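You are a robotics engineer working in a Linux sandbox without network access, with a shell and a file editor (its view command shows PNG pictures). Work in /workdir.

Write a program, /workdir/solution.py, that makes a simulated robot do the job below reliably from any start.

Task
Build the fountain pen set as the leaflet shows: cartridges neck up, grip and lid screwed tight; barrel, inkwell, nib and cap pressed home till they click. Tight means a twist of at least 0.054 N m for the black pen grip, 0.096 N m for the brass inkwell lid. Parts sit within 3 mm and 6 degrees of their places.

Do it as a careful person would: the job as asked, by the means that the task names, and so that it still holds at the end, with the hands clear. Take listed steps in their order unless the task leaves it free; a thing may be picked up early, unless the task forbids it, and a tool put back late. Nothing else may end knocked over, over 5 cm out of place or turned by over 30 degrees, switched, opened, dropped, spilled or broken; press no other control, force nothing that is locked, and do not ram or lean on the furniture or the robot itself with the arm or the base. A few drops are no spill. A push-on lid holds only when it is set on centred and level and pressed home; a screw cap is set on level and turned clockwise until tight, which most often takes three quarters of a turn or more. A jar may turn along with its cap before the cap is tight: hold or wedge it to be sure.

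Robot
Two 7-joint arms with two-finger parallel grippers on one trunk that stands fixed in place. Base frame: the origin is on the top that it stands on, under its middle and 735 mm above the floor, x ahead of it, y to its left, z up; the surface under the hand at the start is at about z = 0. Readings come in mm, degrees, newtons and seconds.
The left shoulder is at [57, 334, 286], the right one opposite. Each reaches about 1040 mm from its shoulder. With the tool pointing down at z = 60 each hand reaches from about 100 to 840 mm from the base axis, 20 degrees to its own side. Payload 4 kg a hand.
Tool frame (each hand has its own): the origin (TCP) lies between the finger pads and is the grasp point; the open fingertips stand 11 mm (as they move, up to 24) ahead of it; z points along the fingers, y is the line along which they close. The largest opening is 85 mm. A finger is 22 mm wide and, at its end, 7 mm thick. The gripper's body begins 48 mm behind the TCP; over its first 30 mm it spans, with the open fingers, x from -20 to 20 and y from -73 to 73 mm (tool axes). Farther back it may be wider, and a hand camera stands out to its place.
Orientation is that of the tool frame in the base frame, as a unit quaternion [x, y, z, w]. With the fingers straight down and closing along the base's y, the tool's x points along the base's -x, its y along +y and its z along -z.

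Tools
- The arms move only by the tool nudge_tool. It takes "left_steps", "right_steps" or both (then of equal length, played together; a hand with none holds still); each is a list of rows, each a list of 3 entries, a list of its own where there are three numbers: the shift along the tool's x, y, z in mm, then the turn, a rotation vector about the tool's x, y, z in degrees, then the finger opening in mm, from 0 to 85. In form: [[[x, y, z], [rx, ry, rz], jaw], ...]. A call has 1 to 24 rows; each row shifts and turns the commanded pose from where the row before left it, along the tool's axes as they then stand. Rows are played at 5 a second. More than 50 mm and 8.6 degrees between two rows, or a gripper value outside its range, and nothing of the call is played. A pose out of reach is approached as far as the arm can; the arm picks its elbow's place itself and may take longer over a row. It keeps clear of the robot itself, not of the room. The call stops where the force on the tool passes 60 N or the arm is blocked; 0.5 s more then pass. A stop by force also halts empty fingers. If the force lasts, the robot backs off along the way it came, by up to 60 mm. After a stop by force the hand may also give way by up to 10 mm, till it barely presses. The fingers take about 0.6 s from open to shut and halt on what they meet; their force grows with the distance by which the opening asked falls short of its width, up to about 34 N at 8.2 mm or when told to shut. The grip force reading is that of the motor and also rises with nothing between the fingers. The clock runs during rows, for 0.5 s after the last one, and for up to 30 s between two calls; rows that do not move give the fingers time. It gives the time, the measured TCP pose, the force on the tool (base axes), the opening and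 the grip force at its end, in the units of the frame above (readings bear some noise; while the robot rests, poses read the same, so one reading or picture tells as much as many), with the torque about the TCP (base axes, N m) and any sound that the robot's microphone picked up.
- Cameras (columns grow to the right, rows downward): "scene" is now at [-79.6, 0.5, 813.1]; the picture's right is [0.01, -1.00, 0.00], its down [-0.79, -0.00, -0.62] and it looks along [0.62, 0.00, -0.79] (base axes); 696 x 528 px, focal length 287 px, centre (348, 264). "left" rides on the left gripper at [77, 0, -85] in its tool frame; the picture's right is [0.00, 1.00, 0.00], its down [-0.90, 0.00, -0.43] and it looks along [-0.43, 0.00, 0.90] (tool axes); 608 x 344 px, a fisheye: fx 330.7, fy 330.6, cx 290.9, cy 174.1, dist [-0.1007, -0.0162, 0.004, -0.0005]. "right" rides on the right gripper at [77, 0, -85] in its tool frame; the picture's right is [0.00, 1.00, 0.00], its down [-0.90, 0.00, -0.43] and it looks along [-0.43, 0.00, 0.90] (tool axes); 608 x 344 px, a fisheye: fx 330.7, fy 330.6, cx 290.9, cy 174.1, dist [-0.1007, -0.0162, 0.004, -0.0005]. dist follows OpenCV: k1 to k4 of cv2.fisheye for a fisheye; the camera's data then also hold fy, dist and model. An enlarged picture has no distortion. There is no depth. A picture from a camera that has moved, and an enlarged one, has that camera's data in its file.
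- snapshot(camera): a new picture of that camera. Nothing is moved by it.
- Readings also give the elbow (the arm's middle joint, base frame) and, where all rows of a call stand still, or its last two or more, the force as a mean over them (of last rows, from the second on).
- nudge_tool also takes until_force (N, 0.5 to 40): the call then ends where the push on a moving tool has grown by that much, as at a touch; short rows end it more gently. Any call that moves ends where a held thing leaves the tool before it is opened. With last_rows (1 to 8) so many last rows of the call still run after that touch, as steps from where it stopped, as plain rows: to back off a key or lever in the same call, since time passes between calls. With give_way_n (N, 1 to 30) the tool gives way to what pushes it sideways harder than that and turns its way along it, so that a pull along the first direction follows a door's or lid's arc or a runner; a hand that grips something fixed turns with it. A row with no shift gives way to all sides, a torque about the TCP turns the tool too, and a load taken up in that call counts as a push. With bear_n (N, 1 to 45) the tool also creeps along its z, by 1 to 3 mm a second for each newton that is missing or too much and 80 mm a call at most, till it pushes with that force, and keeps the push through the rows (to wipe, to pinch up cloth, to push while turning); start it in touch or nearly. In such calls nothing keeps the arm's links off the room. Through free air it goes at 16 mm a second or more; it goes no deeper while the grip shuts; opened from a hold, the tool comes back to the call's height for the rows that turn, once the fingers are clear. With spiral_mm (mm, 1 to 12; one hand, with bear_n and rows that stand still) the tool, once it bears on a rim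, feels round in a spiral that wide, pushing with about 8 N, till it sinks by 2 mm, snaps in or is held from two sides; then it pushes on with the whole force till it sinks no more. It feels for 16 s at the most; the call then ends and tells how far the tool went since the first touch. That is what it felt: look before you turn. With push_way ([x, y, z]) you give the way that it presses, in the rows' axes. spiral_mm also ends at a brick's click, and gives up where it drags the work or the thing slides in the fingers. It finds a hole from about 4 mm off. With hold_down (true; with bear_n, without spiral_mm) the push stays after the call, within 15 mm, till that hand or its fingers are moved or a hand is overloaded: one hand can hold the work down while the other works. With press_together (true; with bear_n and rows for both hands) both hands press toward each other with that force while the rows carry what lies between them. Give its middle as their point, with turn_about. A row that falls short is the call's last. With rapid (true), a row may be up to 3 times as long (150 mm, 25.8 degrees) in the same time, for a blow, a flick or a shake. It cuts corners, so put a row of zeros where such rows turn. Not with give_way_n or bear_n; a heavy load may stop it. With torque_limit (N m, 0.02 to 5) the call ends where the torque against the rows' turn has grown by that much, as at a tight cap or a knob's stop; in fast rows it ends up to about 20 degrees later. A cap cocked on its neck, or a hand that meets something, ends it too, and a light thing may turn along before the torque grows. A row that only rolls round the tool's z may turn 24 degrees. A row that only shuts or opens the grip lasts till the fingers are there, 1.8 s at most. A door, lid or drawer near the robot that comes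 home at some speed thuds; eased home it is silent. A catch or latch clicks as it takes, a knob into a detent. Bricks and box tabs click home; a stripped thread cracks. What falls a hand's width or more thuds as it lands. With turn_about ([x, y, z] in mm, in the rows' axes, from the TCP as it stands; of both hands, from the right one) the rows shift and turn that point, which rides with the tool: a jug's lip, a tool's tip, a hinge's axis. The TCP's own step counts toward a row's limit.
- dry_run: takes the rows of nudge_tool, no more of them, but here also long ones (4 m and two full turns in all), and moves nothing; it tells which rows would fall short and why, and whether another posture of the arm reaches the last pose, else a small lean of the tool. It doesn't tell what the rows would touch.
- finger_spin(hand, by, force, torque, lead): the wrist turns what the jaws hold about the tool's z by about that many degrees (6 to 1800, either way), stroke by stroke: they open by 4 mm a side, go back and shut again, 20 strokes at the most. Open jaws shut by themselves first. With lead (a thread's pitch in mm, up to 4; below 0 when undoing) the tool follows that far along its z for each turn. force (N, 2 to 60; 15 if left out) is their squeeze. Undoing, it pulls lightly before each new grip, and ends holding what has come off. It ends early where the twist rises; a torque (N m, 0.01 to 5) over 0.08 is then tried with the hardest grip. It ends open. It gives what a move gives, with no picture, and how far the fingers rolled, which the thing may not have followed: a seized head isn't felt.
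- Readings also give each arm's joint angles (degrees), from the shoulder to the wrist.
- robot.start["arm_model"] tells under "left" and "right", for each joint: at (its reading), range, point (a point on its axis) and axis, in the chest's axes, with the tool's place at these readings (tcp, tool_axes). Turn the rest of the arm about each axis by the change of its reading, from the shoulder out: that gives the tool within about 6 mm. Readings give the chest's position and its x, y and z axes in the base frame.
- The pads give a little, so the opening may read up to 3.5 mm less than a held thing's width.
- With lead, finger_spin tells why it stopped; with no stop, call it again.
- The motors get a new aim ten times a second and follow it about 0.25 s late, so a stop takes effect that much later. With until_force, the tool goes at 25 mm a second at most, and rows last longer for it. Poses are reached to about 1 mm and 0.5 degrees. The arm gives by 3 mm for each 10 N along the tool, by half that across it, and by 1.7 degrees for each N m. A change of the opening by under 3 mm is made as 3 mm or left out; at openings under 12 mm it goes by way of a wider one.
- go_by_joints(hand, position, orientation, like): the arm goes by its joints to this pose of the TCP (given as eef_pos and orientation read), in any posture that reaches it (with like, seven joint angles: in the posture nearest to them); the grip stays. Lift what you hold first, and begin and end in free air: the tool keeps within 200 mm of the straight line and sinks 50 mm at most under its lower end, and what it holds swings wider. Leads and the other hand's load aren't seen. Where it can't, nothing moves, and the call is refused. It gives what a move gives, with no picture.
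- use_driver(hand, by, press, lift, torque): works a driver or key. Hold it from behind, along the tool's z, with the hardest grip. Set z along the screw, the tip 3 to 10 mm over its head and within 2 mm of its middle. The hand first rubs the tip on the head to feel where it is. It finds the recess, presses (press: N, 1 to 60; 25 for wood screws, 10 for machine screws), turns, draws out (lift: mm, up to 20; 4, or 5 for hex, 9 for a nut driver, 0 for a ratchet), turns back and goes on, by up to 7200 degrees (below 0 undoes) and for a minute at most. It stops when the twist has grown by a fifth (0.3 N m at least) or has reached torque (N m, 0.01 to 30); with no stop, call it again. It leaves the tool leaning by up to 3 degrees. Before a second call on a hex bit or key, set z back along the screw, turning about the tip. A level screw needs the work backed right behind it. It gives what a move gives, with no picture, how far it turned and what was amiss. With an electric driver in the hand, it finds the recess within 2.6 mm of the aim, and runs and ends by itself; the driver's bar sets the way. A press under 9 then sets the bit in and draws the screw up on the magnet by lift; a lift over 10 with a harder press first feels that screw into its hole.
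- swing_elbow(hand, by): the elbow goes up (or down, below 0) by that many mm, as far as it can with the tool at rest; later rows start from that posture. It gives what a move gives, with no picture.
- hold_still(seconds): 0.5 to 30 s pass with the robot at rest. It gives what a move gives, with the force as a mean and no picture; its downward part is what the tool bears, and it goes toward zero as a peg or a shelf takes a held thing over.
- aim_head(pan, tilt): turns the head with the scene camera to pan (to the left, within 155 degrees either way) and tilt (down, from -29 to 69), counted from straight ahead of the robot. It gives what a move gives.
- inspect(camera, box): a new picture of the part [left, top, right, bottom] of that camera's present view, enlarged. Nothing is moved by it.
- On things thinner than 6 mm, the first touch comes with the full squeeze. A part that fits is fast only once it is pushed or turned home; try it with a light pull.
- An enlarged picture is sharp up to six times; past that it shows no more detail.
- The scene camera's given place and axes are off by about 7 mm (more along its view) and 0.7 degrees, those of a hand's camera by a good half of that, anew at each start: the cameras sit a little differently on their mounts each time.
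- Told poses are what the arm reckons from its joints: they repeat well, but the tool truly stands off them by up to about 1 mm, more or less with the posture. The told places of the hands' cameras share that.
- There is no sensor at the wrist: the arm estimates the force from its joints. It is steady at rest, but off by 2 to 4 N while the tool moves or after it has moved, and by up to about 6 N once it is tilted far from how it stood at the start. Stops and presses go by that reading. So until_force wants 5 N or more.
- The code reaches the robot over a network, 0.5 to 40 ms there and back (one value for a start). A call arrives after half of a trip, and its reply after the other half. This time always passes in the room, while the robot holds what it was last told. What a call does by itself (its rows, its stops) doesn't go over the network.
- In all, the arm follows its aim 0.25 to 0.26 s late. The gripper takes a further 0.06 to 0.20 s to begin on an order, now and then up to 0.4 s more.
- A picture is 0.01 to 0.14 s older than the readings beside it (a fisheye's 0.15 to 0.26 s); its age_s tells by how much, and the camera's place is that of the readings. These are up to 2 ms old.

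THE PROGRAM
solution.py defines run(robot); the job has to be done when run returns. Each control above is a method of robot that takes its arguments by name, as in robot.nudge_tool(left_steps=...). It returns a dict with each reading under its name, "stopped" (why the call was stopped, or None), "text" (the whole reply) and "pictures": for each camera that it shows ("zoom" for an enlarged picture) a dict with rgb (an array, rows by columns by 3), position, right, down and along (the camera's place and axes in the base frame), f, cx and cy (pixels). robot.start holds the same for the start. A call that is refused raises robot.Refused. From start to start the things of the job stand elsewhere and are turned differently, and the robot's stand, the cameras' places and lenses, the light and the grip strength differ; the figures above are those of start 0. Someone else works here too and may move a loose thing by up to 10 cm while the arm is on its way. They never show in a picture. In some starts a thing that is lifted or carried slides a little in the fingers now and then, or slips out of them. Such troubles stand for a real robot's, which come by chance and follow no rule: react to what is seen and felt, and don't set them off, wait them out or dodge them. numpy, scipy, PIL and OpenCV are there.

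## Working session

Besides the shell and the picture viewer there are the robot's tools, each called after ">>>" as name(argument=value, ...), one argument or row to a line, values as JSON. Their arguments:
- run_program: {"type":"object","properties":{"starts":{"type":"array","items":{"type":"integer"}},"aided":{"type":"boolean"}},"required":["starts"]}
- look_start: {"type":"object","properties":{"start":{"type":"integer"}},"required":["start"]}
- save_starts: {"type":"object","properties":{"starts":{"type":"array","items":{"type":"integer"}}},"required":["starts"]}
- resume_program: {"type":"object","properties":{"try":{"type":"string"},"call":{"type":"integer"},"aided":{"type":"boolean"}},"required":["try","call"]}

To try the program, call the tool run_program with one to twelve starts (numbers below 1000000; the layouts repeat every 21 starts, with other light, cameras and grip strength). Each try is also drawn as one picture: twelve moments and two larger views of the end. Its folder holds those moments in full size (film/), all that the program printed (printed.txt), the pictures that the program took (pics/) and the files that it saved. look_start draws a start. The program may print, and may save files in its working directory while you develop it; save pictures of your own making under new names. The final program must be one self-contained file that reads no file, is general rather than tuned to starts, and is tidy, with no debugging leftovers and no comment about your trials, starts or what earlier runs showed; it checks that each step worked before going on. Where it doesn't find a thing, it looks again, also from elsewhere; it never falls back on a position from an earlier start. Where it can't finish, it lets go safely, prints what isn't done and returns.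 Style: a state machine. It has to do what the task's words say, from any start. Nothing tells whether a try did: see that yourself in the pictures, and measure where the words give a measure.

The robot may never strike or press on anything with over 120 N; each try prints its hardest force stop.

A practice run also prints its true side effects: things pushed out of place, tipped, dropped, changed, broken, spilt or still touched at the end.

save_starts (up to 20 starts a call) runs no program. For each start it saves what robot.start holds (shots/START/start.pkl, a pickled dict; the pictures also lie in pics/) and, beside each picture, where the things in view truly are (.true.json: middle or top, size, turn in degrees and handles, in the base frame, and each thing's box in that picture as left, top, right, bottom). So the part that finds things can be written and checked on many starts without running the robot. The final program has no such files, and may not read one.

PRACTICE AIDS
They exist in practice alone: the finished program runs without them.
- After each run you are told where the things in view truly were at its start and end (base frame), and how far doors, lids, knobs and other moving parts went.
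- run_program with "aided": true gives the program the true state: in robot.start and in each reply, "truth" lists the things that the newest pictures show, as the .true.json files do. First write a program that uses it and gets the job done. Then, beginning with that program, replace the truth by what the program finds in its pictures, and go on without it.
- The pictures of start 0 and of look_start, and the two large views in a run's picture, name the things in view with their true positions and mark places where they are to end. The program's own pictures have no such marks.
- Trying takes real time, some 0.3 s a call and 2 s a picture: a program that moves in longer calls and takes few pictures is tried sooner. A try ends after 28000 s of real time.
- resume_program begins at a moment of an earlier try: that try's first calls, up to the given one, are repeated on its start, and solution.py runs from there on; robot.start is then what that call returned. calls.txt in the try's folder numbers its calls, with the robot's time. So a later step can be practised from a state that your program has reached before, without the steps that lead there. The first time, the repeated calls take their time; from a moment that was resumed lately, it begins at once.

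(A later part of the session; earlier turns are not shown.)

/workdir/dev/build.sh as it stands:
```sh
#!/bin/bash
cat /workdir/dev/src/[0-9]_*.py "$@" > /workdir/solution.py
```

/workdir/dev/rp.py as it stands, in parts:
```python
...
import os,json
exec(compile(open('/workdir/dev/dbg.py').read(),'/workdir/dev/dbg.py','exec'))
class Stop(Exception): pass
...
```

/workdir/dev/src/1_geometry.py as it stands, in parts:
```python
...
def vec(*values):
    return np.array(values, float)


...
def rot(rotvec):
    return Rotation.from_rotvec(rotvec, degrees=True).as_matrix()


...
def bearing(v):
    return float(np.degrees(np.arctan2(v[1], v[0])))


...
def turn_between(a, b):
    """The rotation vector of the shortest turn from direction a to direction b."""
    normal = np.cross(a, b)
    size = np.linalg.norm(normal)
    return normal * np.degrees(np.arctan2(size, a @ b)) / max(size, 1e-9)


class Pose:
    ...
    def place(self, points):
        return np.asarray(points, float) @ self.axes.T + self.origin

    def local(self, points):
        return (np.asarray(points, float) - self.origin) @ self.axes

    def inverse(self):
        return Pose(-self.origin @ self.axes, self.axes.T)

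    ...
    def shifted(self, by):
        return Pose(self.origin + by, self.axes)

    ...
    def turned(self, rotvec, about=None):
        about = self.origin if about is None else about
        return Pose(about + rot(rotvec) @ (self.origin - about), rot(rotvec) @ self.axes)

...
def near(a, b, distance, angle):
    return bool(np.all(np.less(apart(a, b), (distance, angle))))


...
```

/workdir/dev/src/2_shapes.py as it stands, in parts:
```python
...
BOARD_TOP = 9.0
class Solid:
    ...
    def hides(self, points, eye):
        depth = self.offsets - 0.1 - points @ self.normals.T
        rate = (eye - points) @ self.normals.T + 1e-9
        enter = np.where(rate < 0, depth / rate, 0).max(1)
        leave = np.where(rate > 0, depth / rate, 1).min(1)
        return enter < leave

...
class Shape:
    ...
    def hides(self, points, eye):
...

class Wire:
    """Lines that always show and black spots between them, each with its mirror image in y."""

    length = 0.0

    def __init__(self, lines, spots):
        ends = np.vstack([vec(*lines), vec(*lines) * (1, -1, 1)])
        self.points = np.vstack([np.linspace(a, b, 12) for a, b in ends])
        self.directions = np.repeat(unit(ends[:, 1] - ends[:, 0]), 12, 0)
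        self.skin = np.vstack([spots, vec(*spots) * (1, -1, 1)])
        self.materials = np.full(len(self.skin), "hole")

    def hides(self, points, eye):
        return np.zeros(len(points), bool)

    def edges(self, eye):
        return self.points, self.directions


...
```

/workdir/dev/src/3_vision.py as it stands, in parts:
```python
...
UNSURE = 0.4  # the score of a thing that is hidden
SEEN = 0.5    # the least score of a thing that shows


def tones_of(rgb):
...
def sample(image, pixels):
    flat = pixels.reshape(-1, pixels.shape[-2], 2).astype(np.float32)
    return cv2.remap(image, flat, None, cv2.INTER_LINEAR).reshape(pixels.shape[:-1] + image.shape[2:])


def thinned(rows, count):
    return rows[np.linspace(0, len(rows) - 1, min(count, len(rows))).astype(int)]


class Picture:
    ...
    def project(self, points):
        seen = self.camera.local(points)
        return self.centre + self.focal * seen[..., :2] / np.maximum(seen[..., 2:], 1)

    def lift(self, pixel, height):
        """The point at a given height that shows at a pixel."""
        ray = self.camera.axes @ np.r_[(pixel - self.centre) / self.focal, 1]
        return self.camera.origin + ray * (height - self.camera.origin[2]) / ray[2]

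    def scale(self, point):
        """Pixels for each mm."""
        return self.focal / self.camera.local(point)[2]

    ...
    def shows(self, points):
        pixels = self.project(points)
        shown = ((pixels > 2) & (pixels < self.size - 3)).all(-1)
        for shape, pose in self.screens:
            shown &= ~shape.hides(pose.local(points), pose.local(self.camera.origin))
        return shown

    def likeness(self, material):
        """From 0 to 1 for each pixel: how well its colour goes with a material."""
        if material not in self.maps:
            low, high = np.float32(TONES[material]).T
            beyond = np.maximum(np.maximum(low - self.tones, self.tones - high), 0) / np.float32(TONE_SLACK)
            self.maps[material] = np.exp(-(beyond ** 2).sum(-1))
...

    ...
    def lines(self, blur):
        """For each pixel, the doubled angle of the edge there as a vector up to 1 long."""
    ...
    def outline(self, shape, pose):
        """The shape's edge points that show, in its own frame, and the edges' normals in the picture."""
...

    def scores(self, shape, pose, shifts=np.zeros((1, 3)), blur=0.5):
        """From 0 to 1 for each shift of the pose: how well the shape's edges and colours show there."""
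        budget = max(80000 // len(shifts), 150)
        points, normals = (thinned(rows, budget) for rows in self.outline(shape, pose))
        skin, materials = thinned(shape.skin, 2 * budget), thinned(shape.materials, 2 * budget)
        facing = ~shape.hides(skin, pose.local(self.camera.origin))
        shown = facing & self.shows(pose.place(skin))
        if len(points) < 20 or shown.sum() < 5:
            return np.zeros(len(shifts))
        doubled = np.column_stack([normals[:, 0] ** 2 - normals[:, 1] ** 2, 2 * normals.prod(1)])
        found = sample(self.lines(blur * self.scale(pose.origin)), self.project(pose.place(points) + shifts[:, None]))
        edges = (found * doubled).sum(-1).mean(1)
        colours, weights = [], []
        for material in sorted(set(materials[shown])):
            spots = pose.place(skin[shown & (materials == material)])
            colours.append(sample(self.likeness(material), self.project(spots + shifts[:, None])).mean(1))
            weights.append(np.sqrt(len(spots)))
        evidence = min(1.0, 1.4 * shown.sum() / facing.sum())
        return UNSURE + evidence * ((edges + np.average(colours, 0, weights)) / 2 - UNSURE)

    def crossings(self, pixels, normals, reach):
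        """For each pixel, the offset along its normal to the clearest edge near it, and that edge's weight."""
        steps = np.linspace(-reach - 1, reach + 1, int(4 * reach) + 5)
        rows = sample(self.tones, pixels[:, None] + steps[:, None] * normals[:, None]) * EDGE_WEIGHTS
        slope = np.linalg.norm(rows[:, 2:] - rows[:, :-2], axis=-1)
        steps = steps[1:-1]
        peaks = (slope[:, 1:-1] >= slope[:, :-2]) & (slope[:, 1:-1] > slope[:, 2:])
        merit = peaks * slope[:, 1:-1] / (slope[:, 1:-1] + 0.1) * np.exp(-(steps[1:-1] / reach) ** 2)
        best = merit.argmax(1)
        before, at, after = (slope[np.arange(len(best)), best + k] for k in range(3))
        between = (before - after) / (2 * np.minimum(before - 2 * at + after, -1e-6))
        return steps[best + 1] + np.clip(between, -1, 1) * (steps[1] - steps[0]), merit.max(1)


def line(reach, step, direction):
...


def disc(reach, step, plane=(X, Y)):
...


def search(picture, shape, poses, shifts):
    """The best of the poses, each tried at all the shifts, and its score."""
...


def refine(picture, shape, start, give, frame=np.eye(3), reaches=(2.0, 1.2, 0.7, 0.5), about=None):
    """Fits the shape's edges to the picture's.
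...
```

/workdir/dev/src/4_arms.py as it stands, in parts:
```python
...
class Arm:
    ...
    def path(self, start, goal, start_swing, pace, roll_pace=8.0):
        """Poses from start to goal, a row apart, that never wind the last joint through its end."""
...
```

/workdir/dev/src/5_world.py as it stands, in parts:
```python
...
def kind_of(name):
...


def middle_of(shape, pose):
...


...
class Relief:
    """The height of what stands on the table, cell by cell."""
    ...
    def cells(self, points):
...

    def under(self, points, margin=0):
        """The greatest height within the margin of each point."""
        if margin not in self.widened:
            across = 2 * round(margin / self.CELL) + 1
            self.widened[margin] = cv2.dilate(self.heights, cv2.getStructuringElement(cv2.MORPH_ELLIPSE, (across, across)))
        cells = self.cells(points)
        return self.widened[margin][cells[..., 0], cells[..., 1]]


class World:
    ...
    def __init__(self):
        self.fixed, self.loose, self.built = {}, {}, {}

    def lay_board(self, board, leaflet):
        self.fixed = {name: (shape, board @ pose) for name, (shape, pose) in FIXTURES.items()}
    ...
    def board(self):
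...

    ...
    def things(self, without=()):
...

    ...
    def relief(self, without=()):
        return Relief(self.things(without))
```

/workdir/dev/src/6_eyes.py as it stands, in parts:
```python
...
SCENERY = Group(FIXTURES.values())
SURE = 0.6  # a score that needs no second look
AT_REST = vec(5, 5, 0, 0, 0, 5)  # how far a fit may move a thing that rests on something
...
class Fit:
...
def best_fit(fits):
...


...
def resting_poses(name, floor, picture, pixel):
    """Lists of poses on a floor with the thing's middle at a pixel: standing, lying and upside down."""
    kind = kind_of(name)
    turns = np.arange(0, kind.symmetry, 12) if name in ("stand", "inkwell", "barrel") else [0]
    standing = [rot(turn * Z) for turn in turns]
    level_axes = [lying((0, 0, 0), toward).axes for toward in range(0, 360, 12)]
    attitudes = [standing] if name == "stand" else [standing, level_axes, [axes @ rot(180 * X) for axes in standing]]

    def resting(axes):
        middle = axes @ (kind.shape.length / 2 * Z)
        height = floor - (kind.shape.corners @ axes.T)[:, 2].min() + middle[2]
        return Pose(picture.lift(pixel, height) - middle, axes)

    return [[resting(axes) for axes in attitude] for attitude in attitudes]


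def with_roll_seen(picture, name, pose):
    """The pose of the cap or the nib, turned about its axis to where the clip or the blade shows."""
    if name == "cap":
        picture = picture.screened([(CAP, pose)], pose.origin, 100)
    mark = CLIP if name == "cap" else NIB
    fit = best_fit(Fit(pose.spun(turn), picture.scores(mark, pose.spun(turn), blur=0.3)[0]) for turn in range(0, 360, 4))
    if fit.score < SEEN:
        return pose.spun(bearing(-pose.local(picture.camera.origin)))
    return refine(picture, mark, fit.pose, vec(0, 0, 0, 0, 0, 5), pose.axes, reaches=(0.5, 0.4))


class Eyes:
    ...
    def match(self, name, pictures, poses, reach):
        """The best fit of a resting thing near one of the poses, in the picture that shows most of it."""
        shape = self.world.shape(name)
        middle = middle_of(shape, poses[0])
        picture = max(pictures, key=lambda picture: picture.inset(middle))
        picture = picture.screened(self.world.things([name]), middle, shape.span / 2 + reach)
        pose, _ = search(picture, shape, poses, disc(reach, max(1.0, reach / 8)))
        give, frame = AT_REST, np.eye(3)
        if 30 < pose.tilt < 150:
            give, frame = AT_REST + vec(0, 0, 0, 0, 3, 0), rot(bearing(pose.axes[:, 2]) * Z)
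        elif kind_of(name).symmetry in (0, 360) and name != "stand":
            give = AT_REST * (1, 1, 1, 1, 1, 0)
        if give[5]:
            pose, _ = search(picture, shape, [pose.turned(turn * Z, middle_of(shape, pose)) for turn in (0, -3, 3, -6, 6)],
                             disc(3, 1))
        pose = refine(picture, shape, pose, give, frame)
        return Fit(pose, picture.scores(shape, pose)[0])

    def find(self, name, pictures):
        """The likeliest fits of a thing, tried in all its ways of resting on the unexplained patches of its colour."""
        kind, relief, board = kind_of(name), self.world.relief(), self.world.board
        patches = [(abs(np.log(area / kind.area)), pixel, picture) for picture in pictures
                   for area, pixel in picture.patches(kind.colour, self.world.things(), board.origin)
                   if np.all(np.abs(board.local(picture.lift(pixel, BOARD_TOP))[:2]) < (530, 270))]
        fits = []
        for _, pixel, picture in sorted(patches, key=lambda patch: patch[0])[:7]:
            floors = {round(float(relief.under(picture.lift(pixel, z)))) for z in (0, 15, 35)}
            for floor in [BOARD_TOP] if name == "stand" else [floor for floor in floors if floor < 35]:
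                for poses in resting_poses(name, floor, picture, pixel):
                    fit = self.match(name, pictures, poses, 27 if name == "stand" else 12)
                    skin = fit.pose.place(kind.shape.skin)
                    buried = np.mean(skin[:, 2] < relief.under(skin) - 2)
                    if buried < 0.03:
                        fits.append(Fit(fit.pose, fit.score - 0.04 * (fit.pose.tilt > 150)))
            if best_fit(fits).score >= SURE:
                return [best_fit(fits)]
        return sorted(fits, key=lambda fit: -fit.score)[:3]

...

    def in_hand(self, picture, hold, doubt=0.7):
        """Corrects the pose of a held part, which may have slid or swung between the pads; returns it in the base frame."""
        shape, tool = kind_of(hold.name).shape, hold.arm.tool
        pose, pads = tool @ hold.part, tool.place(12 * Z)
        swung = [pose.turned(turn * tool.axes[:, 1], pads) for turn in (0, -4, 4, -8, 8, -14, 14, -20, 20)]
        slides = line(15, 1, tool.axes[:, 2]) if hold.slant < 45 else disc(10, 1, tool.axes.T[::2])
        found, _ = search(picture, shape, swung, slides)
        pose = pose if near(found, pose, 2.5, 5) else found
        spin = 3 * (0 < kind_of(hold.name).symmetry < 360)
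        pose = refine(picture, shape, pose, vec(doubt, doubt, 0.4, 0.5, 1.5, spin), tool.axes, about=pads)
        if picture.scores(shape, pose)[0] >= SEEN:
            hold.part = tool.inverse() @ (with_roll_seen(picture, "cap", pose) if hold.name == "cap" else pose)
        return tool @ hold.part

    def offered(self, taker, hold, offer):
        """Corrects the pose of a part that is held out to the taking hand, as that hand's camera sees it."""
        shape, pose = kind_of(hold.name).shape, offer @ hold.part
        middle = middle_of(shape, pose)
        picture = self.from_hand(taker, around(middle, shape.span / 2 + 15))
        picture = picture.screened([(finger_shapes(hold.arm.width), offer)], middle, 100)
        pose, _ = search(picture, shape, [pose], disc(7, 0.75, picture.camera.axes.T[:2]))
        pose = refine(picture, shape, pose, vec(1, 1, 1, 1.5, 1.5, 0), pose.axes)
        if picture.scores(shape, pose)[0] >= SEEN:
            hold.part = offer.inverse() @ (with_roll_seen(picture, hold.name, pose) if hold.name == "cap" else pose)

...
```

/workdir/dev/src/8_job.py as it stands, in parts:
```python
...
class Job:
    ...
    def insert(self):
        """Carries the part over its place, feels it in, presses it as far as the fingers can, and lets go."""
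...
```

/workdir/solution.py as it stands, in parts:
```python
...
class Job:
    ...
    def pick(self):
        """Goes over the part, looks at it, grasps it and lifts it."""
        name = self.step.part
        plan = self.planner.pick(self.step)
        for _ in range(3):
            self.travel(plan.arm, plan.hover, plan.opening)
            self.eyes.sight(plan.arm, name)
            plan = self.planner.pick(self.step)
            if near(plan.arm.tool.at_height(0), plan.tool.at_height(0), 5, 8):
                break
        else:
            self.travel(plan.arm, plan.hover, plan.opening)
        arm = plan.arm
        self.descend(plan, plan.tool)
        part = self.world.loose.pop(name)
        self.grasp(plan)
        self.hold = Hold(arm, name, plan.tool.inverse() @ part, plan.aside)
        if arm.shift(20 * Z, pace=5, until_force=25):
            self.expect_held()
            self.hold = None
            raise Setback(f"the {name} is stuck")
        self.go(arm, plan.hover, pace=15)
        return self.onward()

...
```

View /tmp/a.png

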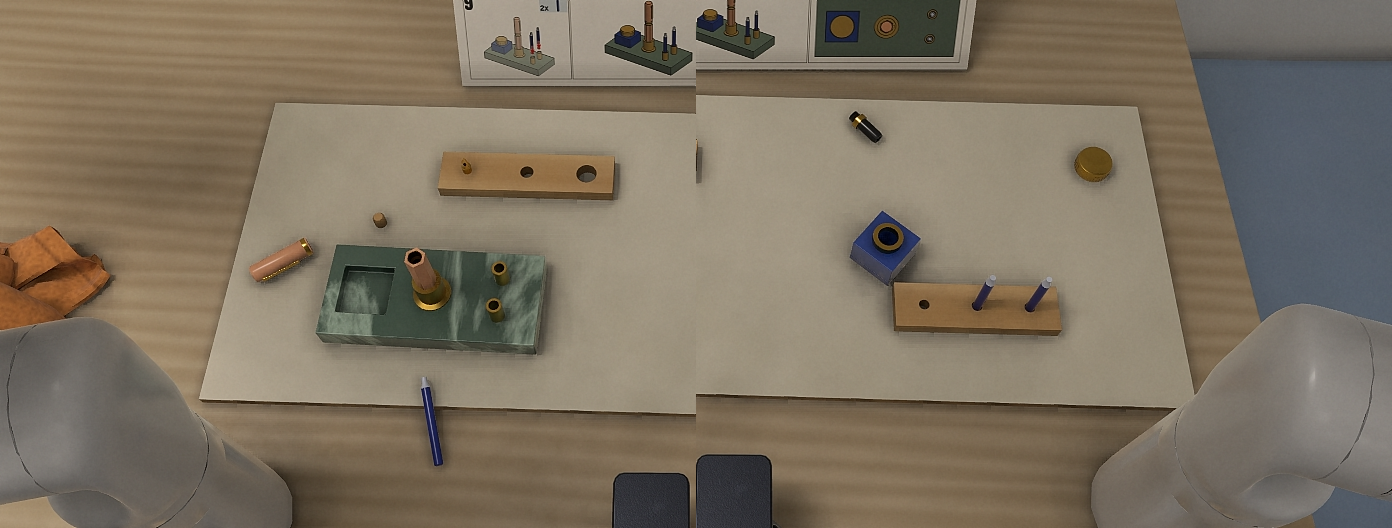

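```bash
cd /workdir && cat > dev/ed.py <<'EOF'
def ed(f,*pairs):
    import glob
    p=glob.glob('/workdir/dev/src/%s_*.py'%f)[0] if isinstance(f,int) else '/workdir/'+f; s=open(p).read()
    for a,b in zip(pairs[::2],pairs[1::2]):
        if isinstance(a,tuple):
            assert s.count(a[0])==1,(s.count(a[0]),a[0]); i=s.index(a[0]); k=s.index(a[1],i+1) if a[1] else len(s); s=s[:i]+b+s[k:]
        else:
            assert s.count(a)==1,(s.count(a),a); s=s.replace(a,b)
    open(p,'w').write(s)
EOF
python3 - <<'EOF'
import sys; sys.path.insert(0,'/workdir/dev')
from ed import ed
ed(2,'''class Wire:''','''class Rims:
    """The edges of a shape that run across its axis; they alone tell where it is along that axis."""

    def __init__(self, shape):
        self.shape, self.length = shape, shape.length

    def edges(self, eye):
        points, directions = self.shape.edges(eye)
        across = np.abs(directions[:, 2]) < 0.1
        return points[across], directions[across]


class Wire:''')
ed(3,('    def scores(self','    def crossings'),'''    def edge_scores(self, shape, pose, shifts=NO_SHIFT, blur=0.5):
        """Up to 1 for each shift of the pose: how well the shape's edges show there."""
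        points, normals = (thinned(rows, max(80000 // len(shifts), 150)) for rows in self.outline(shape, pose))
        if len(points) < 10:
            return np.zeros(len(shifts))
        doubled = np.column_stack([normals[:, 0] ** 2 - normals[:, 1] ** 2, 2 * normals.prod(1)])
        found = sample(self.lines(blur * self.scale(pose.origin)), self.project(pose.place(points) + shifts[:, None]))
        return (found * doubled).sum(-1).mean(1)

    def scores(self, shape, pose, shifts=NO_SHIFT, blur=0.5):
        """Up to 1 for each shift of the pose: how well the shape's edges and colours show there."""
        skin, materials = (thinned(rows, max(160000 // len(shifts), 300)) for rows in (shape.skin, shape.materials))
        facing = ~shape.hides(skin, pose.local(self.camera.origin))
        shown = facing & self.shows(pose.place(skin))
        if shown.sum() < 5:
            return np.zeros(len(shifts))
        colours, weights = [], []
        for material in sorted(set(materials[shown])):
            spots = pose.place(skin[shown & (materials == material)])
            colours.append(sample(self.likeness(material), self.project(spots + shifts[:, None])).mean(1))
            weights.append(np.sqrt(len(spots)))
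        both = (self.edge_scores(shape, pose, shifts, blur) + np.average(colours, 0, weights)) / 2
        return UNSURE + min(1.0, 1.4 * shown.sum() / facing.sum()) * (both - UNSURE)

''','SEEN = 0.5    # the least score of a thing that shows\n','SEEN = 0.5    # the least score of a thing that shows\nNO_SHIFT = np.zeros((1, 3))\n')
ed(5,('        """The greatest height within the margin','        cells = self.cells(points)'),'''        """The greatest height within the margin of each point; the least, if the margin is below 0."""
        if margin not in self.widened:
            across = 2 * round(abs(margin) / self.CELL) + 1
            kernel = cv2.getStructuringElement(cv2.MORPH_ELLIPSE, (across, across))
            self.widened[margin] = (cv2.dilate if margin > 0 else cv2.erode)(self.heights, kernel)
''')
ed(6,('    def in_hand','    def offered'),'''    def in_hand(self, picture, hold):
        """Corrects the pose of a held part, which may have slid or swung between the pads; returns it in the base frame."""
        shape, tool = kind_of(hold.name).shape, hold.arm.tool
        pose, pads = tool @ hold.part, tool.place(12 * Z)
        slides = line(12, 0.5, pose.axes[:, 2])
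        fits = []
        for turn in line(20, 1, 1.0).ravel():
            swung = pose.turned(turn * tool.axes[:, 1], pads)
            merits = picture.edge_scores(Rims(shape), swung, slides, 0.4) - 0.02 * np.hypot(np.linalg.norm(slides, axis=1), turn / 2)
            fits.append(Fit(swung.shifted(slides[merits.argmax()]), merits.max()))
        spin = 3 * (0 < kind_of(hold.name).symmetry < 360)
        pose = best_fit(fits).pose if not near(best_fit(fits).pose, pose, 2, 4) else pose
        pose = refine(picture, shape, pose, vec(0.5, 0.7, 0.15, 0.5, 1.0, spin), tool.axes, (1.2, 0.7, 0.5), pads)
        hold.part = tool.inverse() @ (with_roll_seen(picture, "cap", pose) if hold.name == "cap" else pose)
        return tool @ hold.part

''',
'''def with_roll_seen''','''def settled(picture, shape, pose, relief):
    """The pose of a lying thing that looks the same in the picture, but rests on what is under it."""
    slopes, spans = line(0.7, 0.01, 1.0), shape.skin[:, 2] - shape.length / 2
    for _ in range(2):
        skin, ends = pose.place(shape.skin), pose.place([0 * Z, shape.length * Z])
        rises = (relief.under(skin, -2) - skin[:, 2] - slopes * spans).max(1)
        heights = ends[:, 2] + rises.min() + slopes[rises.argmin()] * shape.length * vec(-0.5, 0.5)
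        foot, top = map(picture.lift, picture.project(ends), heights)
        pose = pose.turned(turn_between(pose.axes[:, 2], top - foot), ends.mean(0)).shifted((foot + top) / 2 - ends.mean(0))
    return pose


def with_roll_seen''',
'''        give, frame = AT_REST, np.eye(3)
        if 30 < pose.tilt < 150:
            give, frame = AT_REST + vec(0, 0, 0, 0, 3, 0), rot(bearing(pose.axes[:, 2]) * Z)
        elif kind_of(name).symmetry in (0, 360) and name != "stand":
            give = AT_REST * (1, 1, 1, 1, 1, 0)
        if give[5]:
            pose, _ = search(picture, shape, [pose.turned(turn * Z, middle_of(shape, pose)) for turn in (0, -3, 3, -6, 6)],
                             disc(3, 1))
        pose = refine(picture, shape, pose, give, frame)
''','''        lies = 30 < pose.tilt < 150
        if lies:
            pose = settled(picture, shape, pose, self.world.relief([name]))
        give = AT_REST * (1, 1, 1, 1, 1, lies or name in ANGULAR)
        if give[5]:
            pose, _ = search(picture, shape, [pose.turned(turn * Z, middle_of(shape, pose)) for turn in (0, -3, 3, -6, 6)],
                             disc(3, 1))
        pose = refine(picture, shape, pose, give)
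''',
'if name in ("stand", "inkwell", "barrel") else [0]','if name in ANGULAR else [0]',
'SURE = 0.6 ','ANGULAR = ("stand", "inkwell", "barrel")\nSURE = 0.6 ',
'''                   if np.all(np.abs(board.local(picture.lift(pixel, BOARD_TOP))[:2]) < (530, 270))]''',
'''                   if area < 4 * kind.area and np.all(np.abs(board.local(picture.lift(pixel, BOARD_TOP))[:2]) < (530, 270))]''',
'relief.under(skin) - 2)','relief.under(skin, -2) - 2)')
ed(5,'''        self.fixed, self.loose, self.built = {}, {}, {}
''','''        self.fixed, self.loose, self.built = {}, {}, {}
        self.last_relief = None, None
''','''        return Relief(self.things(without))
''','''        things = self.things(without)
        key = [pose.origin.tolist() + pose.axes.tolist() for _, pose in things]
        if key != self.last_relief[0]:
            self.last_relief = key, Relief(things)
        return self.last_relief[1]
''')
EOF
python3 dev/rp.py 025 aim 58 | cut -c1-200;python3 dev/rp.py 025 aim 30 | cut -c1-200; python3 dev/rp.py 025 survey 79 | cut -c1-200;  python3 dev/rp.py 025 survey 15 | cut -c1-200
```

```text
  61   105   in_hand cartridge 1 0.57 moved [-0.3 -0.3  0. ] [ 0.1  0.1 -0. ] err [-0.1  0.5 -0.4] tilt 0/0 yaw -93.2/-93.0
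  61   105   keep stand 0.78 [244.1 188.6   9. ] err [1.1 0.6 0. ] tilt 0/0 yaw -93.1/-93.0
  61   105   host off stand [-0.1 -0.2  0. ] [ 0.8 -0.4  0.5]
<function Job.aim.<locals>.tool_at at 0x7f99efb50720>
  32    62   in_hand barrel 0.72 moved [-0.7  0.  -0. ] [-0.1 -0.6  0.1] err [-1.4  0.9  0. ] tilt 1/0 yaw -93.2/-93.0
  32    62   keep stand 0.80 [242.3 189.    9. ] err [-0.7  1.   0. ] tilt 0/0 yaw -93.1/-93.0
  32    62   host off stand [ 0.  0. -0.] [0. 0. 0.]
<function Job.aim.<locals>.tool_at at 0x7f0fd9290720>
  79     0 == SURVEY cartridge 1
  81     0   keep stand 0.76 [245.1 190.2   9. ] err [ 2.1  2.2 -0. ] tilt 0/0 yaw -93.5/-93.0
  81     0   keep cartridge 1 0.82 [105.4 175.2   3.4] err [ 2.3  2.9 -0. ] tilt 80/79 yaw 14.0/-96.0
State.PICK
  15     0 == SURVEY barrel
  16    35    . nudge r 11  [ 330.4 -538.3  302.9] F [ 0.3 -1.6  0.9] w 85.1  
  17    36    . nudge r 1  [ 330.2 -541.2  298.5] F [-1.1 -0.9  0.5] w 85.1  
  19    36   keep stand 0.79 [245.1 189.8   9. ] err [2.1 1.8 0. ] tilt 0/0 yaw -93.4/-93.0
  19    36   keep inkwell 0.72 [ 274.8 -129.8    9. ] err [-0.2  1.2  0. ] tilt 0/0 yaw 49.4/139.0
  19    36   keep lid 0.81 [ 367.1 -332.9    9.1] err [-0.9  0.1 -0.4] tilt 0/0 yaw 0.0/-166.0
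  22    36   keep cap 0.60 [298.  307.9  17.2] err [3.1 2.4 0.2] tilt 90/90 yaw 123.5/-146.0
23: wanted inspect
```

```bash
cd /workdir && dev/build.sh dev/dbg.py
```

```text
(no output)
```

>>> run_program(
  starts=[0],
  aided=true,
)

```text
start 0: the program ran to its end; ended at 677 s after 422 calls; force stops 0; side effects: none; picture: runs/026_start0/film.png
truly, at the start (base frame, mm): green marble stand middle [243.0, 188.0, 33.0], turned -93.0 degrees; ink cartridge middle [223.0, -162.0, 46.0], turned -91.0 degrees; ink cartridge middle [222.0, -207.0, 46.0], turned -91.0 degrees; ink cartridge middle [221.0, -252.0, 46.0], turned -91.0 degrees; six-sided pen barrel middle [368.0, 62.0, 44.0], turned -91.0 degrees; black pen grip middle [407.0, -123.0, 16.0], turned -137.0 degrees; gold pen nib middle [371.0, 172.0, 30.0], turned -91.0 degrees; peach pen cap middle [280.0, 328.0, 17.0], turned -146.0 degrees; blue inkwell middle [275.0, -131.0, 29.0], turned 139.0 degrees; brass inkwell lid middle [368.0, -333.0, 16.0], turned -166.0 degrees; pen set leaflet middle [578.0, -19.0, 133.0], turned -90.0 degrees; cream craft board middle [297.0, -6.0, 12.0], turned -91.0 degrees
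truly, at the end (base frame, mm): green marble stand middle [243.0, 189.0, 33.0], turned -93.0 degrees; ink cartridge middle [243.0, 189.0, 78.0], turned -89.0 degrees; ink cartridge middle [257.0, 131.0, 68.0], turned -138.0 degrees; ink cartridge middle [223.0, 132.0, 68.0], turned -153.0 degrees; six-sided pen barrel middle [243.0, 189.0, 66.0], turned -90.0 degrees; black pen grip middle [243.0, 189.0, 112.0], turned -102.0 degrees; gold pen nib middle [243.0, 189.0, 136.0], turned -93.0 degrees; peach pen cap middle [243.0, 188.0, 133.0], turned -96.0 degrees; blue inkwell middle [247.0, 247.0, 42.0], turned 178.0 degrees; brass inkwell lid middle [247.0, 247.0, 61.0], turned -94.0 degrees; orange t-shirt middle [211.0, 587.0, 38.0], its own corners (two of the hem, then the upper outer ends) [[138.0, 587.0, 1.0], [210.0, 601.0, 1.0], [264.0, 494.0, 1.0], [162.0, 672.0, 1.0]], the middle of its top edge [290.0, 578.0, 7.0], 19% lying open
The barrel is in place.
The cartridge 1 is in place.
The grip is in place.
The nib is in place.
The cap is in place.
The inkwell is in place.
The lid is in place.
The cartridge 2 is in place.
The cartridge 3 is in place.
The pen set is built.
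```

```bash
cd /workdir && cp solution.py dev/first_full.py; awk '$1>=58' runs/026_start0/log.txt | grep -v 'keep stand\|== SURVEY\|l 1[0-9]  \[33\|r 1[0-9]  \[ 33' | sed 's/stopped in row//; s/(left hand): the//; s/(right hand): the//; s/ \+/ /g; s/until_force/uf/; s/ \. nudge//' | cut -c1-150 | awk '$1<=200'
```

```text
 58 89 == PICK cartridge 1
 58 89 plan pick left at [ 222.4 -160. 71.2] swing 70 lean 0 cost 1.1 open 23
 59 95 l 22 [ 223.5 -160.2 122.4] F [-0.1 -0.8 2.3] w 23.5 
 61 96 keep cartridge 1 0.76 [ 223.7 -161.1 9. ] err [ 0.7 0.9 -0.5] tilt 0/0 yaw -91.9/-91.0
 61 96 plan pick left at [ 223.7 -161.1 71.2] swing 70 lean 0 cost 0.7 open 23
 62 99 l 11 {'uf': 12.0} [ 223.3 -161.6 71.4] F [1.7 0.3 1.2] w 23.5 
 63 100 l 3 [ 223.4 -161.6 71.5] F [1.7 0.2 1.5] w 7.3 
 64 102 l 4 {'uf': 25} [ 223. -161.4 91.7] F [-0.5 2.4 2.1] w 7.3 
 65 103 l 3 [ 223.9 -161.1 122.6] F [1.6 0.1 0.8] w 7.3 
 65 103 == INSERT cartridge 1
 66 106 l 13 [246.4 190.2 178.4] F [ 1.8 -1.7 -0.2] w 7.3 
 68 107 in_hand cartridge 1 0.55 moved [ 0.1 -0.2 0. ] [0. 0.4 0. ] err [ 0.6 -0. -0.5] tilt 0/0 yaw -93.5/-93.0
 68 107 host off stand [-0.1 -0.2 0. ] [ 0.8 -0.2 -0.3]
 69 109 l 2 [244.8 188.5 167.2] F [ 1. -1.8 -0.2] w 7.3 
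 70 112 l 20 {'uf': 7.0} [244.4 188. 147.7] F [ 1.2 0.3 -2.5] w 7.3 12 force on the tool changed by as muc 
 70 112 feel_in True foot 76.5
 71 113 l 2 [244.5 187.9 147.6] F [0.8 1.2 3.6] w 7.3 
 72 114 l 2 [244.8 187.8 146.3] F [-0.2 1.9 8.8] w 7.3 
 73 114 l 2 [244.8 187.9 142.7] F [-1.2 1.4 8.9] w 7.3 
 74 116 l 2 [244.7 188.3 139.7] F [-1.6 0.1 9.7] w 7.3 
 75 116 l 2 [244.9 188.2 136.9] F [-1.2 -0.4 10. ] w 7.3 
 76 117 l 2 [244.5 188.1 134.3] F [-0.6 0.8 9.3] w 7.3 
 77 118 l 2 [244.9 188.3 130.6] F [-1.9 0.9 10.1] w 7.3 
 78 119 l 1 [244.4 188.2 130.6] F [1.5 1.5 1.5] w 7.3 
 78 119 press False goal 130.2 idle -0.2
 79 120 l 3 [244.4 188.2 130.6] F [0.1 1.4 1.9] w 15.2 
 80 122 l 4 [243.9 188.8 182.3] F [ 1.5 -0.5 0.9] w 15.2 
 80 122 == PUSH cartridge 1
 81 123 l 1 [244.9 188.8 181.2] F [ 1.6 -0.8 0.9] w 0.0 
 83 124 host off stand [-0. -0. 0.] [ 0.7 0.1 -0.2]
 83 124 seated cartridge 1 proud 26.7 err [ 0.8 0.5 -0.8] tilt 0/1 yaw -93.3/-92.0
 84 126 l 3 {'uf': 12.0} [244.1 187.7 170.2] F [ 1.8 0.7 -0.5] w 0.0 
 85 127 l 17 {'uf': 7.0} [245.4 188.1 165.6] F [1.7 0.8 0. ] w 0.0 5 force on the tool changed by as much 
 86 128 l 2 [245.3 187.7 164.8] F [2. 2.1 6.1] w 0.0 
 87 129 l 2 [245.7 187.3 162.3] F [2.5 2.3 8.5] w 0.0 
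 88 130 l 2 [245.4 187.1 159.9] F [2.1 1.5 9. ] w 0.0 
 89 131 l 2 [245.3 187.6 156.4] F [1.8 1. 9.7] w 0.0 
 90 132 l 2 [245.2 187.7 153.4] F [1.7 0. 8.5] w 0.0 
 91 133 l 2 [245.3 187.4 150.8] F [0.8 0. 8.5] w 0.0 
 92 134 l 2 [245.2 187.2 147.3] F [-0.2 0.4 8.7] w 0.0 
 93 135 l 2 [245. 187.5 144.4] F [-0.6 0.6 8.5] w 0.0 
 94 136 l 2 [245.3 187.6 141.4] F [-0.7 0.3 8.3] w 0.0 
 95 136 l 2 [245.4 187.7 138.2] F [0.8 0.8 8.9] w 0.0 
 96 137 l 2 [245.4 187.2 137.7] F [ 0.3 0.7 16.5] w 0.0 
 97 138 l 2 [245.7 186.5 137.2] F [-0.6 1.2 25.2] w 0.0 
 98 139 l 1 [244.7 187.3 137.6] F [ 1. -0.2 5. ] w 0.0 
 98 139 press True goal 138.2 idle 0.9
 99 140 l 3 [244.6 187.4 137.6] F [ 0.8 -0.1 4.9] w 0.0 
 100 141 l 2 [245.1 187.8 152.6] F [ 2.4 1. -0.9] w 0.0 
 100 141 == CHECK cartridge 1
 101 142 l 1 [244.5 188.9 154.1] F [ 2.7 0.6 -1. ] w 29.9 
 103 143 host off stand [0.1 0.5 0. ] [ 0.5 0.6 -0.2]
 103 143 seated cartridge 1 proud 1.7 err [ 2. -0.4 2.2] tilt 1/2 yaw -93.4/-93.0
 106 147 == PICK grip
 106 147 plan pick right at [ 418.1 -112.9 34.3] swing 11 lean 0 cost 1.2 open 28
 107 152 r 15 [ 418.7 -113.8 74. ] F [-0.3 -0.6 -1. ] w 27.3 
 109 153 keep grip 0.80 [ 419.2 -109.1 16.9] err [-0.6 2. -0.3] tilt 94/94 yaw -137.3/-137.0
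 109 153 plan pick right at [ 417. -111.1 34.3] swing 11 lean 0 cost 0.6 open 28
 110 157 r 9 {'uf': 12.0} [ 417. -110.9 35.1] F [-1. -1.1 -0.5] w 27.3 
 111 159 r 3 [ 417. -110.9 35.1] F [-0.8 -1.1 -0.5] w 14.3 
 112 160 r 4 {'uf': 25} [ 417. -111.3 54.6] F [-0.1 -0.1 -1.1] w 14.3 
 113 161 r 2 [ 416.7 -111.9 74.7] F [ 0.5 0.2 -0.1] w 14.3 
 113 161 == HAND_OVER grip
 113 161 plan pass [350. 0. 130.] left at [350. 42.3 145.3] swing -2 lean 47 cost 3.0 open 28
 114 167 r 23 [351. 0.5 130.4] F [-2.1 -2.7 -0.3] w 14.3 
 116 168 in_hand grip 0.60 moved [-0.2 -0.3 -0. ] [ 0. 0.3 -0. ] err [ 0.5 0.2 -0.1] tilt 47/47 yaw 90.2/-90.0
 116 168 plan pass [350.3 0.5 129.9] left at [350.4 43. 145.4] swing -2 lean 47 cost 3.0 open 28
 117 173 l 15 [351. 66.8 169.1] F [ 1.6 0.6 -0.4] w 26.8 
 119 174 offered grip moved [-1. -1.2 0.2] [-0. -0.8 -0.5] err [1.5 0.8 0.7] tilt 46/47 yaw 90.8/-90.0
 119 174 plan pass [350.3 0.5 129.9] left at [351.3 43.4 146.4] swing -2 lean 46 cost 2.9 open 28
 120 177 l 7 {'uf': 12.0} [351.1 43.3 146.3] F [ 3.1 1.4 -0.9] w 26.8 
 121 178 l 3 [351.1 43.2 146.4] F [ 2. 1.7 -0.5] w 12.1 
 122 180 r 3 [350.9 0.2 129.9] F [-1.9 -2.5 -0.1] w 30.4 
 123 181 r 4 [350. -44.7 171.2] F [-3. -3. -1.8] w 30.4 
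 124 185 == INSERT grip
 125 188 l 10 [243.7 187.4 173.9] F [ 0.9 -1.5 -0.4] w 12.1 
 127 190 in_hand grip 0.73 moved [ 1.4 -0.1 -0. ] [-0.1 2.1 -0. ] err [ 1.7 -0.4 1.2] tilt 2/3 yaw 72.1/-108.0
 127 190 host off stand [ 0.5 0.3 -0. ] [-0.5 0.8 -0.2]
 128 191 l 1 [245.7 186.5 173.4] F [ 1.3 -1. -0.1] w 12.1 
 130 192 in_hand grip 0.74 moved [0.1 0.1 0. ] [-0.1 0.3 0. ] err [ 1.5 -0.8 0.4] tilt 0/1 yaw 72.0/-108.0
 130 192 host off stand [0.5 0.4 0. ] [-0.3 0.7 -0.1]
 131 194 l 2 [244.8 186.7 160.8] F [ 1.3 -1.4 -0.7] w 12.1 
 132 197 l 12 {'uf': 7.0} [244.9 187. 141.1] F [1.5 0.6 1.2] w 12.1 12 force on the tool changed by as muc 
 132 197 feel_in True foot 88.9
 133 198 l 3 [244.6 186. 141.1] F [1.3 0.8 0.3] w 20.0 
 134 200 l 3 [244.5 186. 173.5] F [ 1.7 -0.9 0.2] w 20.0 
 134 200 == SCREW grip
 134 200 plan strokes 75.0 left at [244.7 187.8 137.1] swing 5 lean 0 cost 1.9 open 22
 135 200 l 1 [245.7 187.8 173.1] F [ 1.7 -0.9 0.1] w 20.0 
 137 201 host off stand [-0.3 0. 0. ] [-0.2 -0.8 -0.4]
 137 201 seated grip proud 3.3 err [ 1.5 0.3 -0.2] tilt 1/1 yaw -93.5/-109.0
 138 206 l 16 {'uf': 12.0} [244.6 188.1 139.2] F [ 0.4 -0.2 1.2] w 20.0 
 139 208 l 3 [244.3 188.1 140.5] F [-0.1 -0.2 1.2] w 11.7 
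 140 210 l 10 [244.8 188. 140.1] F [ 0.8 1.2 -0.5] w 11.7 
 141 211 l 3 [244.8 188. 140.1] F [ 1.1 1.4 -0.7] w 21.1 
 142 214 l 8 [245.5 187.4 139.7] F [-1.1 1.2 -0.4] w 21.1 
 143 215 l 3 [245.3 187.5 139.8] F [-0.8 1.4 -0.2] w 11.7 
 144 218 l 10 [245.6 188.1 139.4] F [-0.4 3.2 0.8] w 11.7 
 145 219 l 3 [245.7 188.3 140.2] F [0.7 1.3 1.6] w 21.1 
 146 222 l 8 [245.5 187.3 139.3] F [1.5 0.7 1.1] w 21.1 
 147 223 l 3 [245.3 187.5 139.3] F [0.9 0.6 1.2] w 11.7 
 148 226 l 10 [245.2 188.3 139.1] F [ 0.1 0.2 -0.3] w 11.7 
 149 227 l 3 [245.5 188. 139.2] F [ 1.2 -0.2 -0.2] w 21.1 
 150 230 l 8 [245.5 187.6 139. ] F [ 1. 3.3 -0.7] w 21.1 
 151 231 l 3 [245.4 187.6 139. ] F [ 1. 3.4 -0.5] w 11.7 
 152 234 l 10 [245.7 187.8 138.8] F [-1.2 0.2 1.4] w 11.7 
 153 235 l 3 [245.6 187.8 138.7] F [0.7 0.3 0.9] w 21.1 
 154 238 l 8 [245.6 187.7 139.4] F [ 1.1 -0.1 0.3] w 21.1 
 155 240 l 3 [245.5 187.6 139.3] F [1. 0.1 0.4] w 11.7 
 156 242 l 10 [245.4 187.9 138.9] F [0. 1.5 0.1] w 11.7 
 157 243 l 3 [245.4 188. 138.9] F [ 0.8 1.2 -0.2] w 21.1 
 158 246 l 8 [245.1 188.1 138.3] F [0.9 0.9 1.1] w 21.1 
 159 247 l 3 [245.2 187.8 138.3] F [0.3 0.6 1.3] w 11.7 
 160 250 l 10 [245.5 187.7 138. ] F [-2.9 -0.6 2.2] w 11.7 
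 161 251 l 3 [245.4 187.8 138. ] F [-0.3 -1.1 1.3] w 21.1 
 162 254 l 8 [245.6 187.8 138.4] F [1. 0.3 0.4] w 21.1 
 163 256 l 3 [245.5 187.7 138.5] F [0.2 0.4 0.8] w 11.7 
 164 258 l 9 [244.8 188. 138.1] F [-0.3 -0.8 0.1] w 11.7 
 165 259 l 3 [244.8 188. 138.1] F [ 0.4 -1.2 0. ] w 21.1 
 166 262 l 7 [246.2 188.1 137.5] F [2. 2.1 0.5] w 21.1 
 167 267 . finge l 0 {'by': 40.0, 'force': 25, 'torque': 0.07} [245.9 187.5 137.6] F [1.6 1.3 0.4] w 19.1 
 168 268 l 3 [245.9 187.5 137.5] F [1.7 1.3 0.4] w 22.0 
 169 270 l 3 [246.2 188.3 137.3] F [ 2. 1.5 -0.5] w 22.0 
 170 281 . finge l 0 {'by': 40.0, 'force': 25, 'torque': 0.07} [246.2 188.3 137.1] F [0.2 1.1 0.8] w 19.1 the twist at the wrist rose to the torque as
 171 282 l 3 [246.2 188.3 137.1] F [0.2 1.2 0.7] w 22.0 
 172 283 l 1 [245.5 188.3 137.1] F [ 1.5 -0.2 0.3] w 22.0 
 173 294 . finge l 0 {'by': 40.0, 'force': 25, 'torque': 0.07} [245.6 188.6 136.9] F [0.7 1.8 0.2] w 18.7 the twist at the wrist rose to the torque as
 174 295 l 3 [245.6 188.6 136.9] F [0.7 1.8 0.3] w 22.0 
 175 296 l 3 [245.6 188.6 136.9] F [0.7 1.7 0.3] w 22.0 
 176 297 l 3 [245.5 189.1 170. ] F [ 0. -0.1 -0.3] w 22.0 
 176 297 == SQUARE grip
 177 300 l 13 [245.5 187.3 168.5] F [1.1 0.4 2.4] w 24.9 
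 179 302 host off stand [-0.2 -0.1 0. ] [-0.2 0.4 -0.2]
 179 302 seated grip proud 0.1 err [ 0.1 -0.2 -0.4] tilt 0/1 yaw -93.8/-107.0
 180 305 l 12 {'uf': 12.0} [245.1 187. 111.3] F [ 0.2 -0.5 1.1] w 25.3 
 181 307 l 3 [245. 187.1 111. ] F [ 0.1 -0.3 1.1] w 15.2 
 182 308 l 4 [245. 187.2 111. ] F [0.3 1. 0.9] w 15.2 
 183 309 l 3 [245. 187.2 111. ] F [0.2 0.8 1.1] w 25.3 
 184 311 l 4 [244.4 187.5 170.1] F [1.5 0.6 1. ] w 25.3 
 184 311 == CHECK grip
 185 312 l 1 [245.7 187.7 168.6] F [0.1 1.6 1. ] w 30.4 
 187 313 host off stand [-0.3 -0.2 -0. ] [-0.4 0.5 1.6]
 187 313 seated grip proud -0.1 err [ 1.4 0.1 -0.6] tilt 0/0 yaw -92.0/-102.0
 188 317 l 12 [329.5 540.2 298.5] F [-0.1 0.1 2.6] w 30.4 
 190 317 == PICK nib
 190 317 plan pick left at [373.3 172.3 49.2] swing 25 lean 0 cost 0.9 open 24
 191 322 l 13 [373.1 172.3 88.8] F [0.6 1.4 0.8] w 24.4 
 193 322 keep nib 0.59 [372.1 172.1 13. ] err [1.1 0.1 0. ] tilt 0/0 yaw -91.9/-91.0
 193 322 plan pick left at [372.1 172.1 49.2] swing 25 lean 0 cost 0.5 open 24
 194 325 l 9 {'uf': 12.0} [371.9 172. 50. ] F [1.5 0.7 0.3] w 24.4 
 195 327 l 3 [371.9 172. 49.9] F [1.5 0.8 0.3] w 8.4 
 196 328 l 5 {'uf': 25} [372.5 172.1 69.6] F [0.9 0.3 0.6] w 8.4 
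 197 329 l 2 [371.1 172.4 90. ] F [1.6 0.5 1.1] w 8.4 
 197 329 == INSERT nib
 198 331 l 7 [246.8 187.6 181. ] F [ 0.9 -1.6 0.1] w 8.4 
 200 332 in_hand nib 0.54 moved [ 0. -0.2 0. ] [-0. 0.3 0. ] err [1.2 0.4 0.7] tilt 0/0 yaw -93.5/-93.0
 200 332 host off stand [ 0.2 -0.1 0. ] [ 0.3 0.2 -0. ]
```

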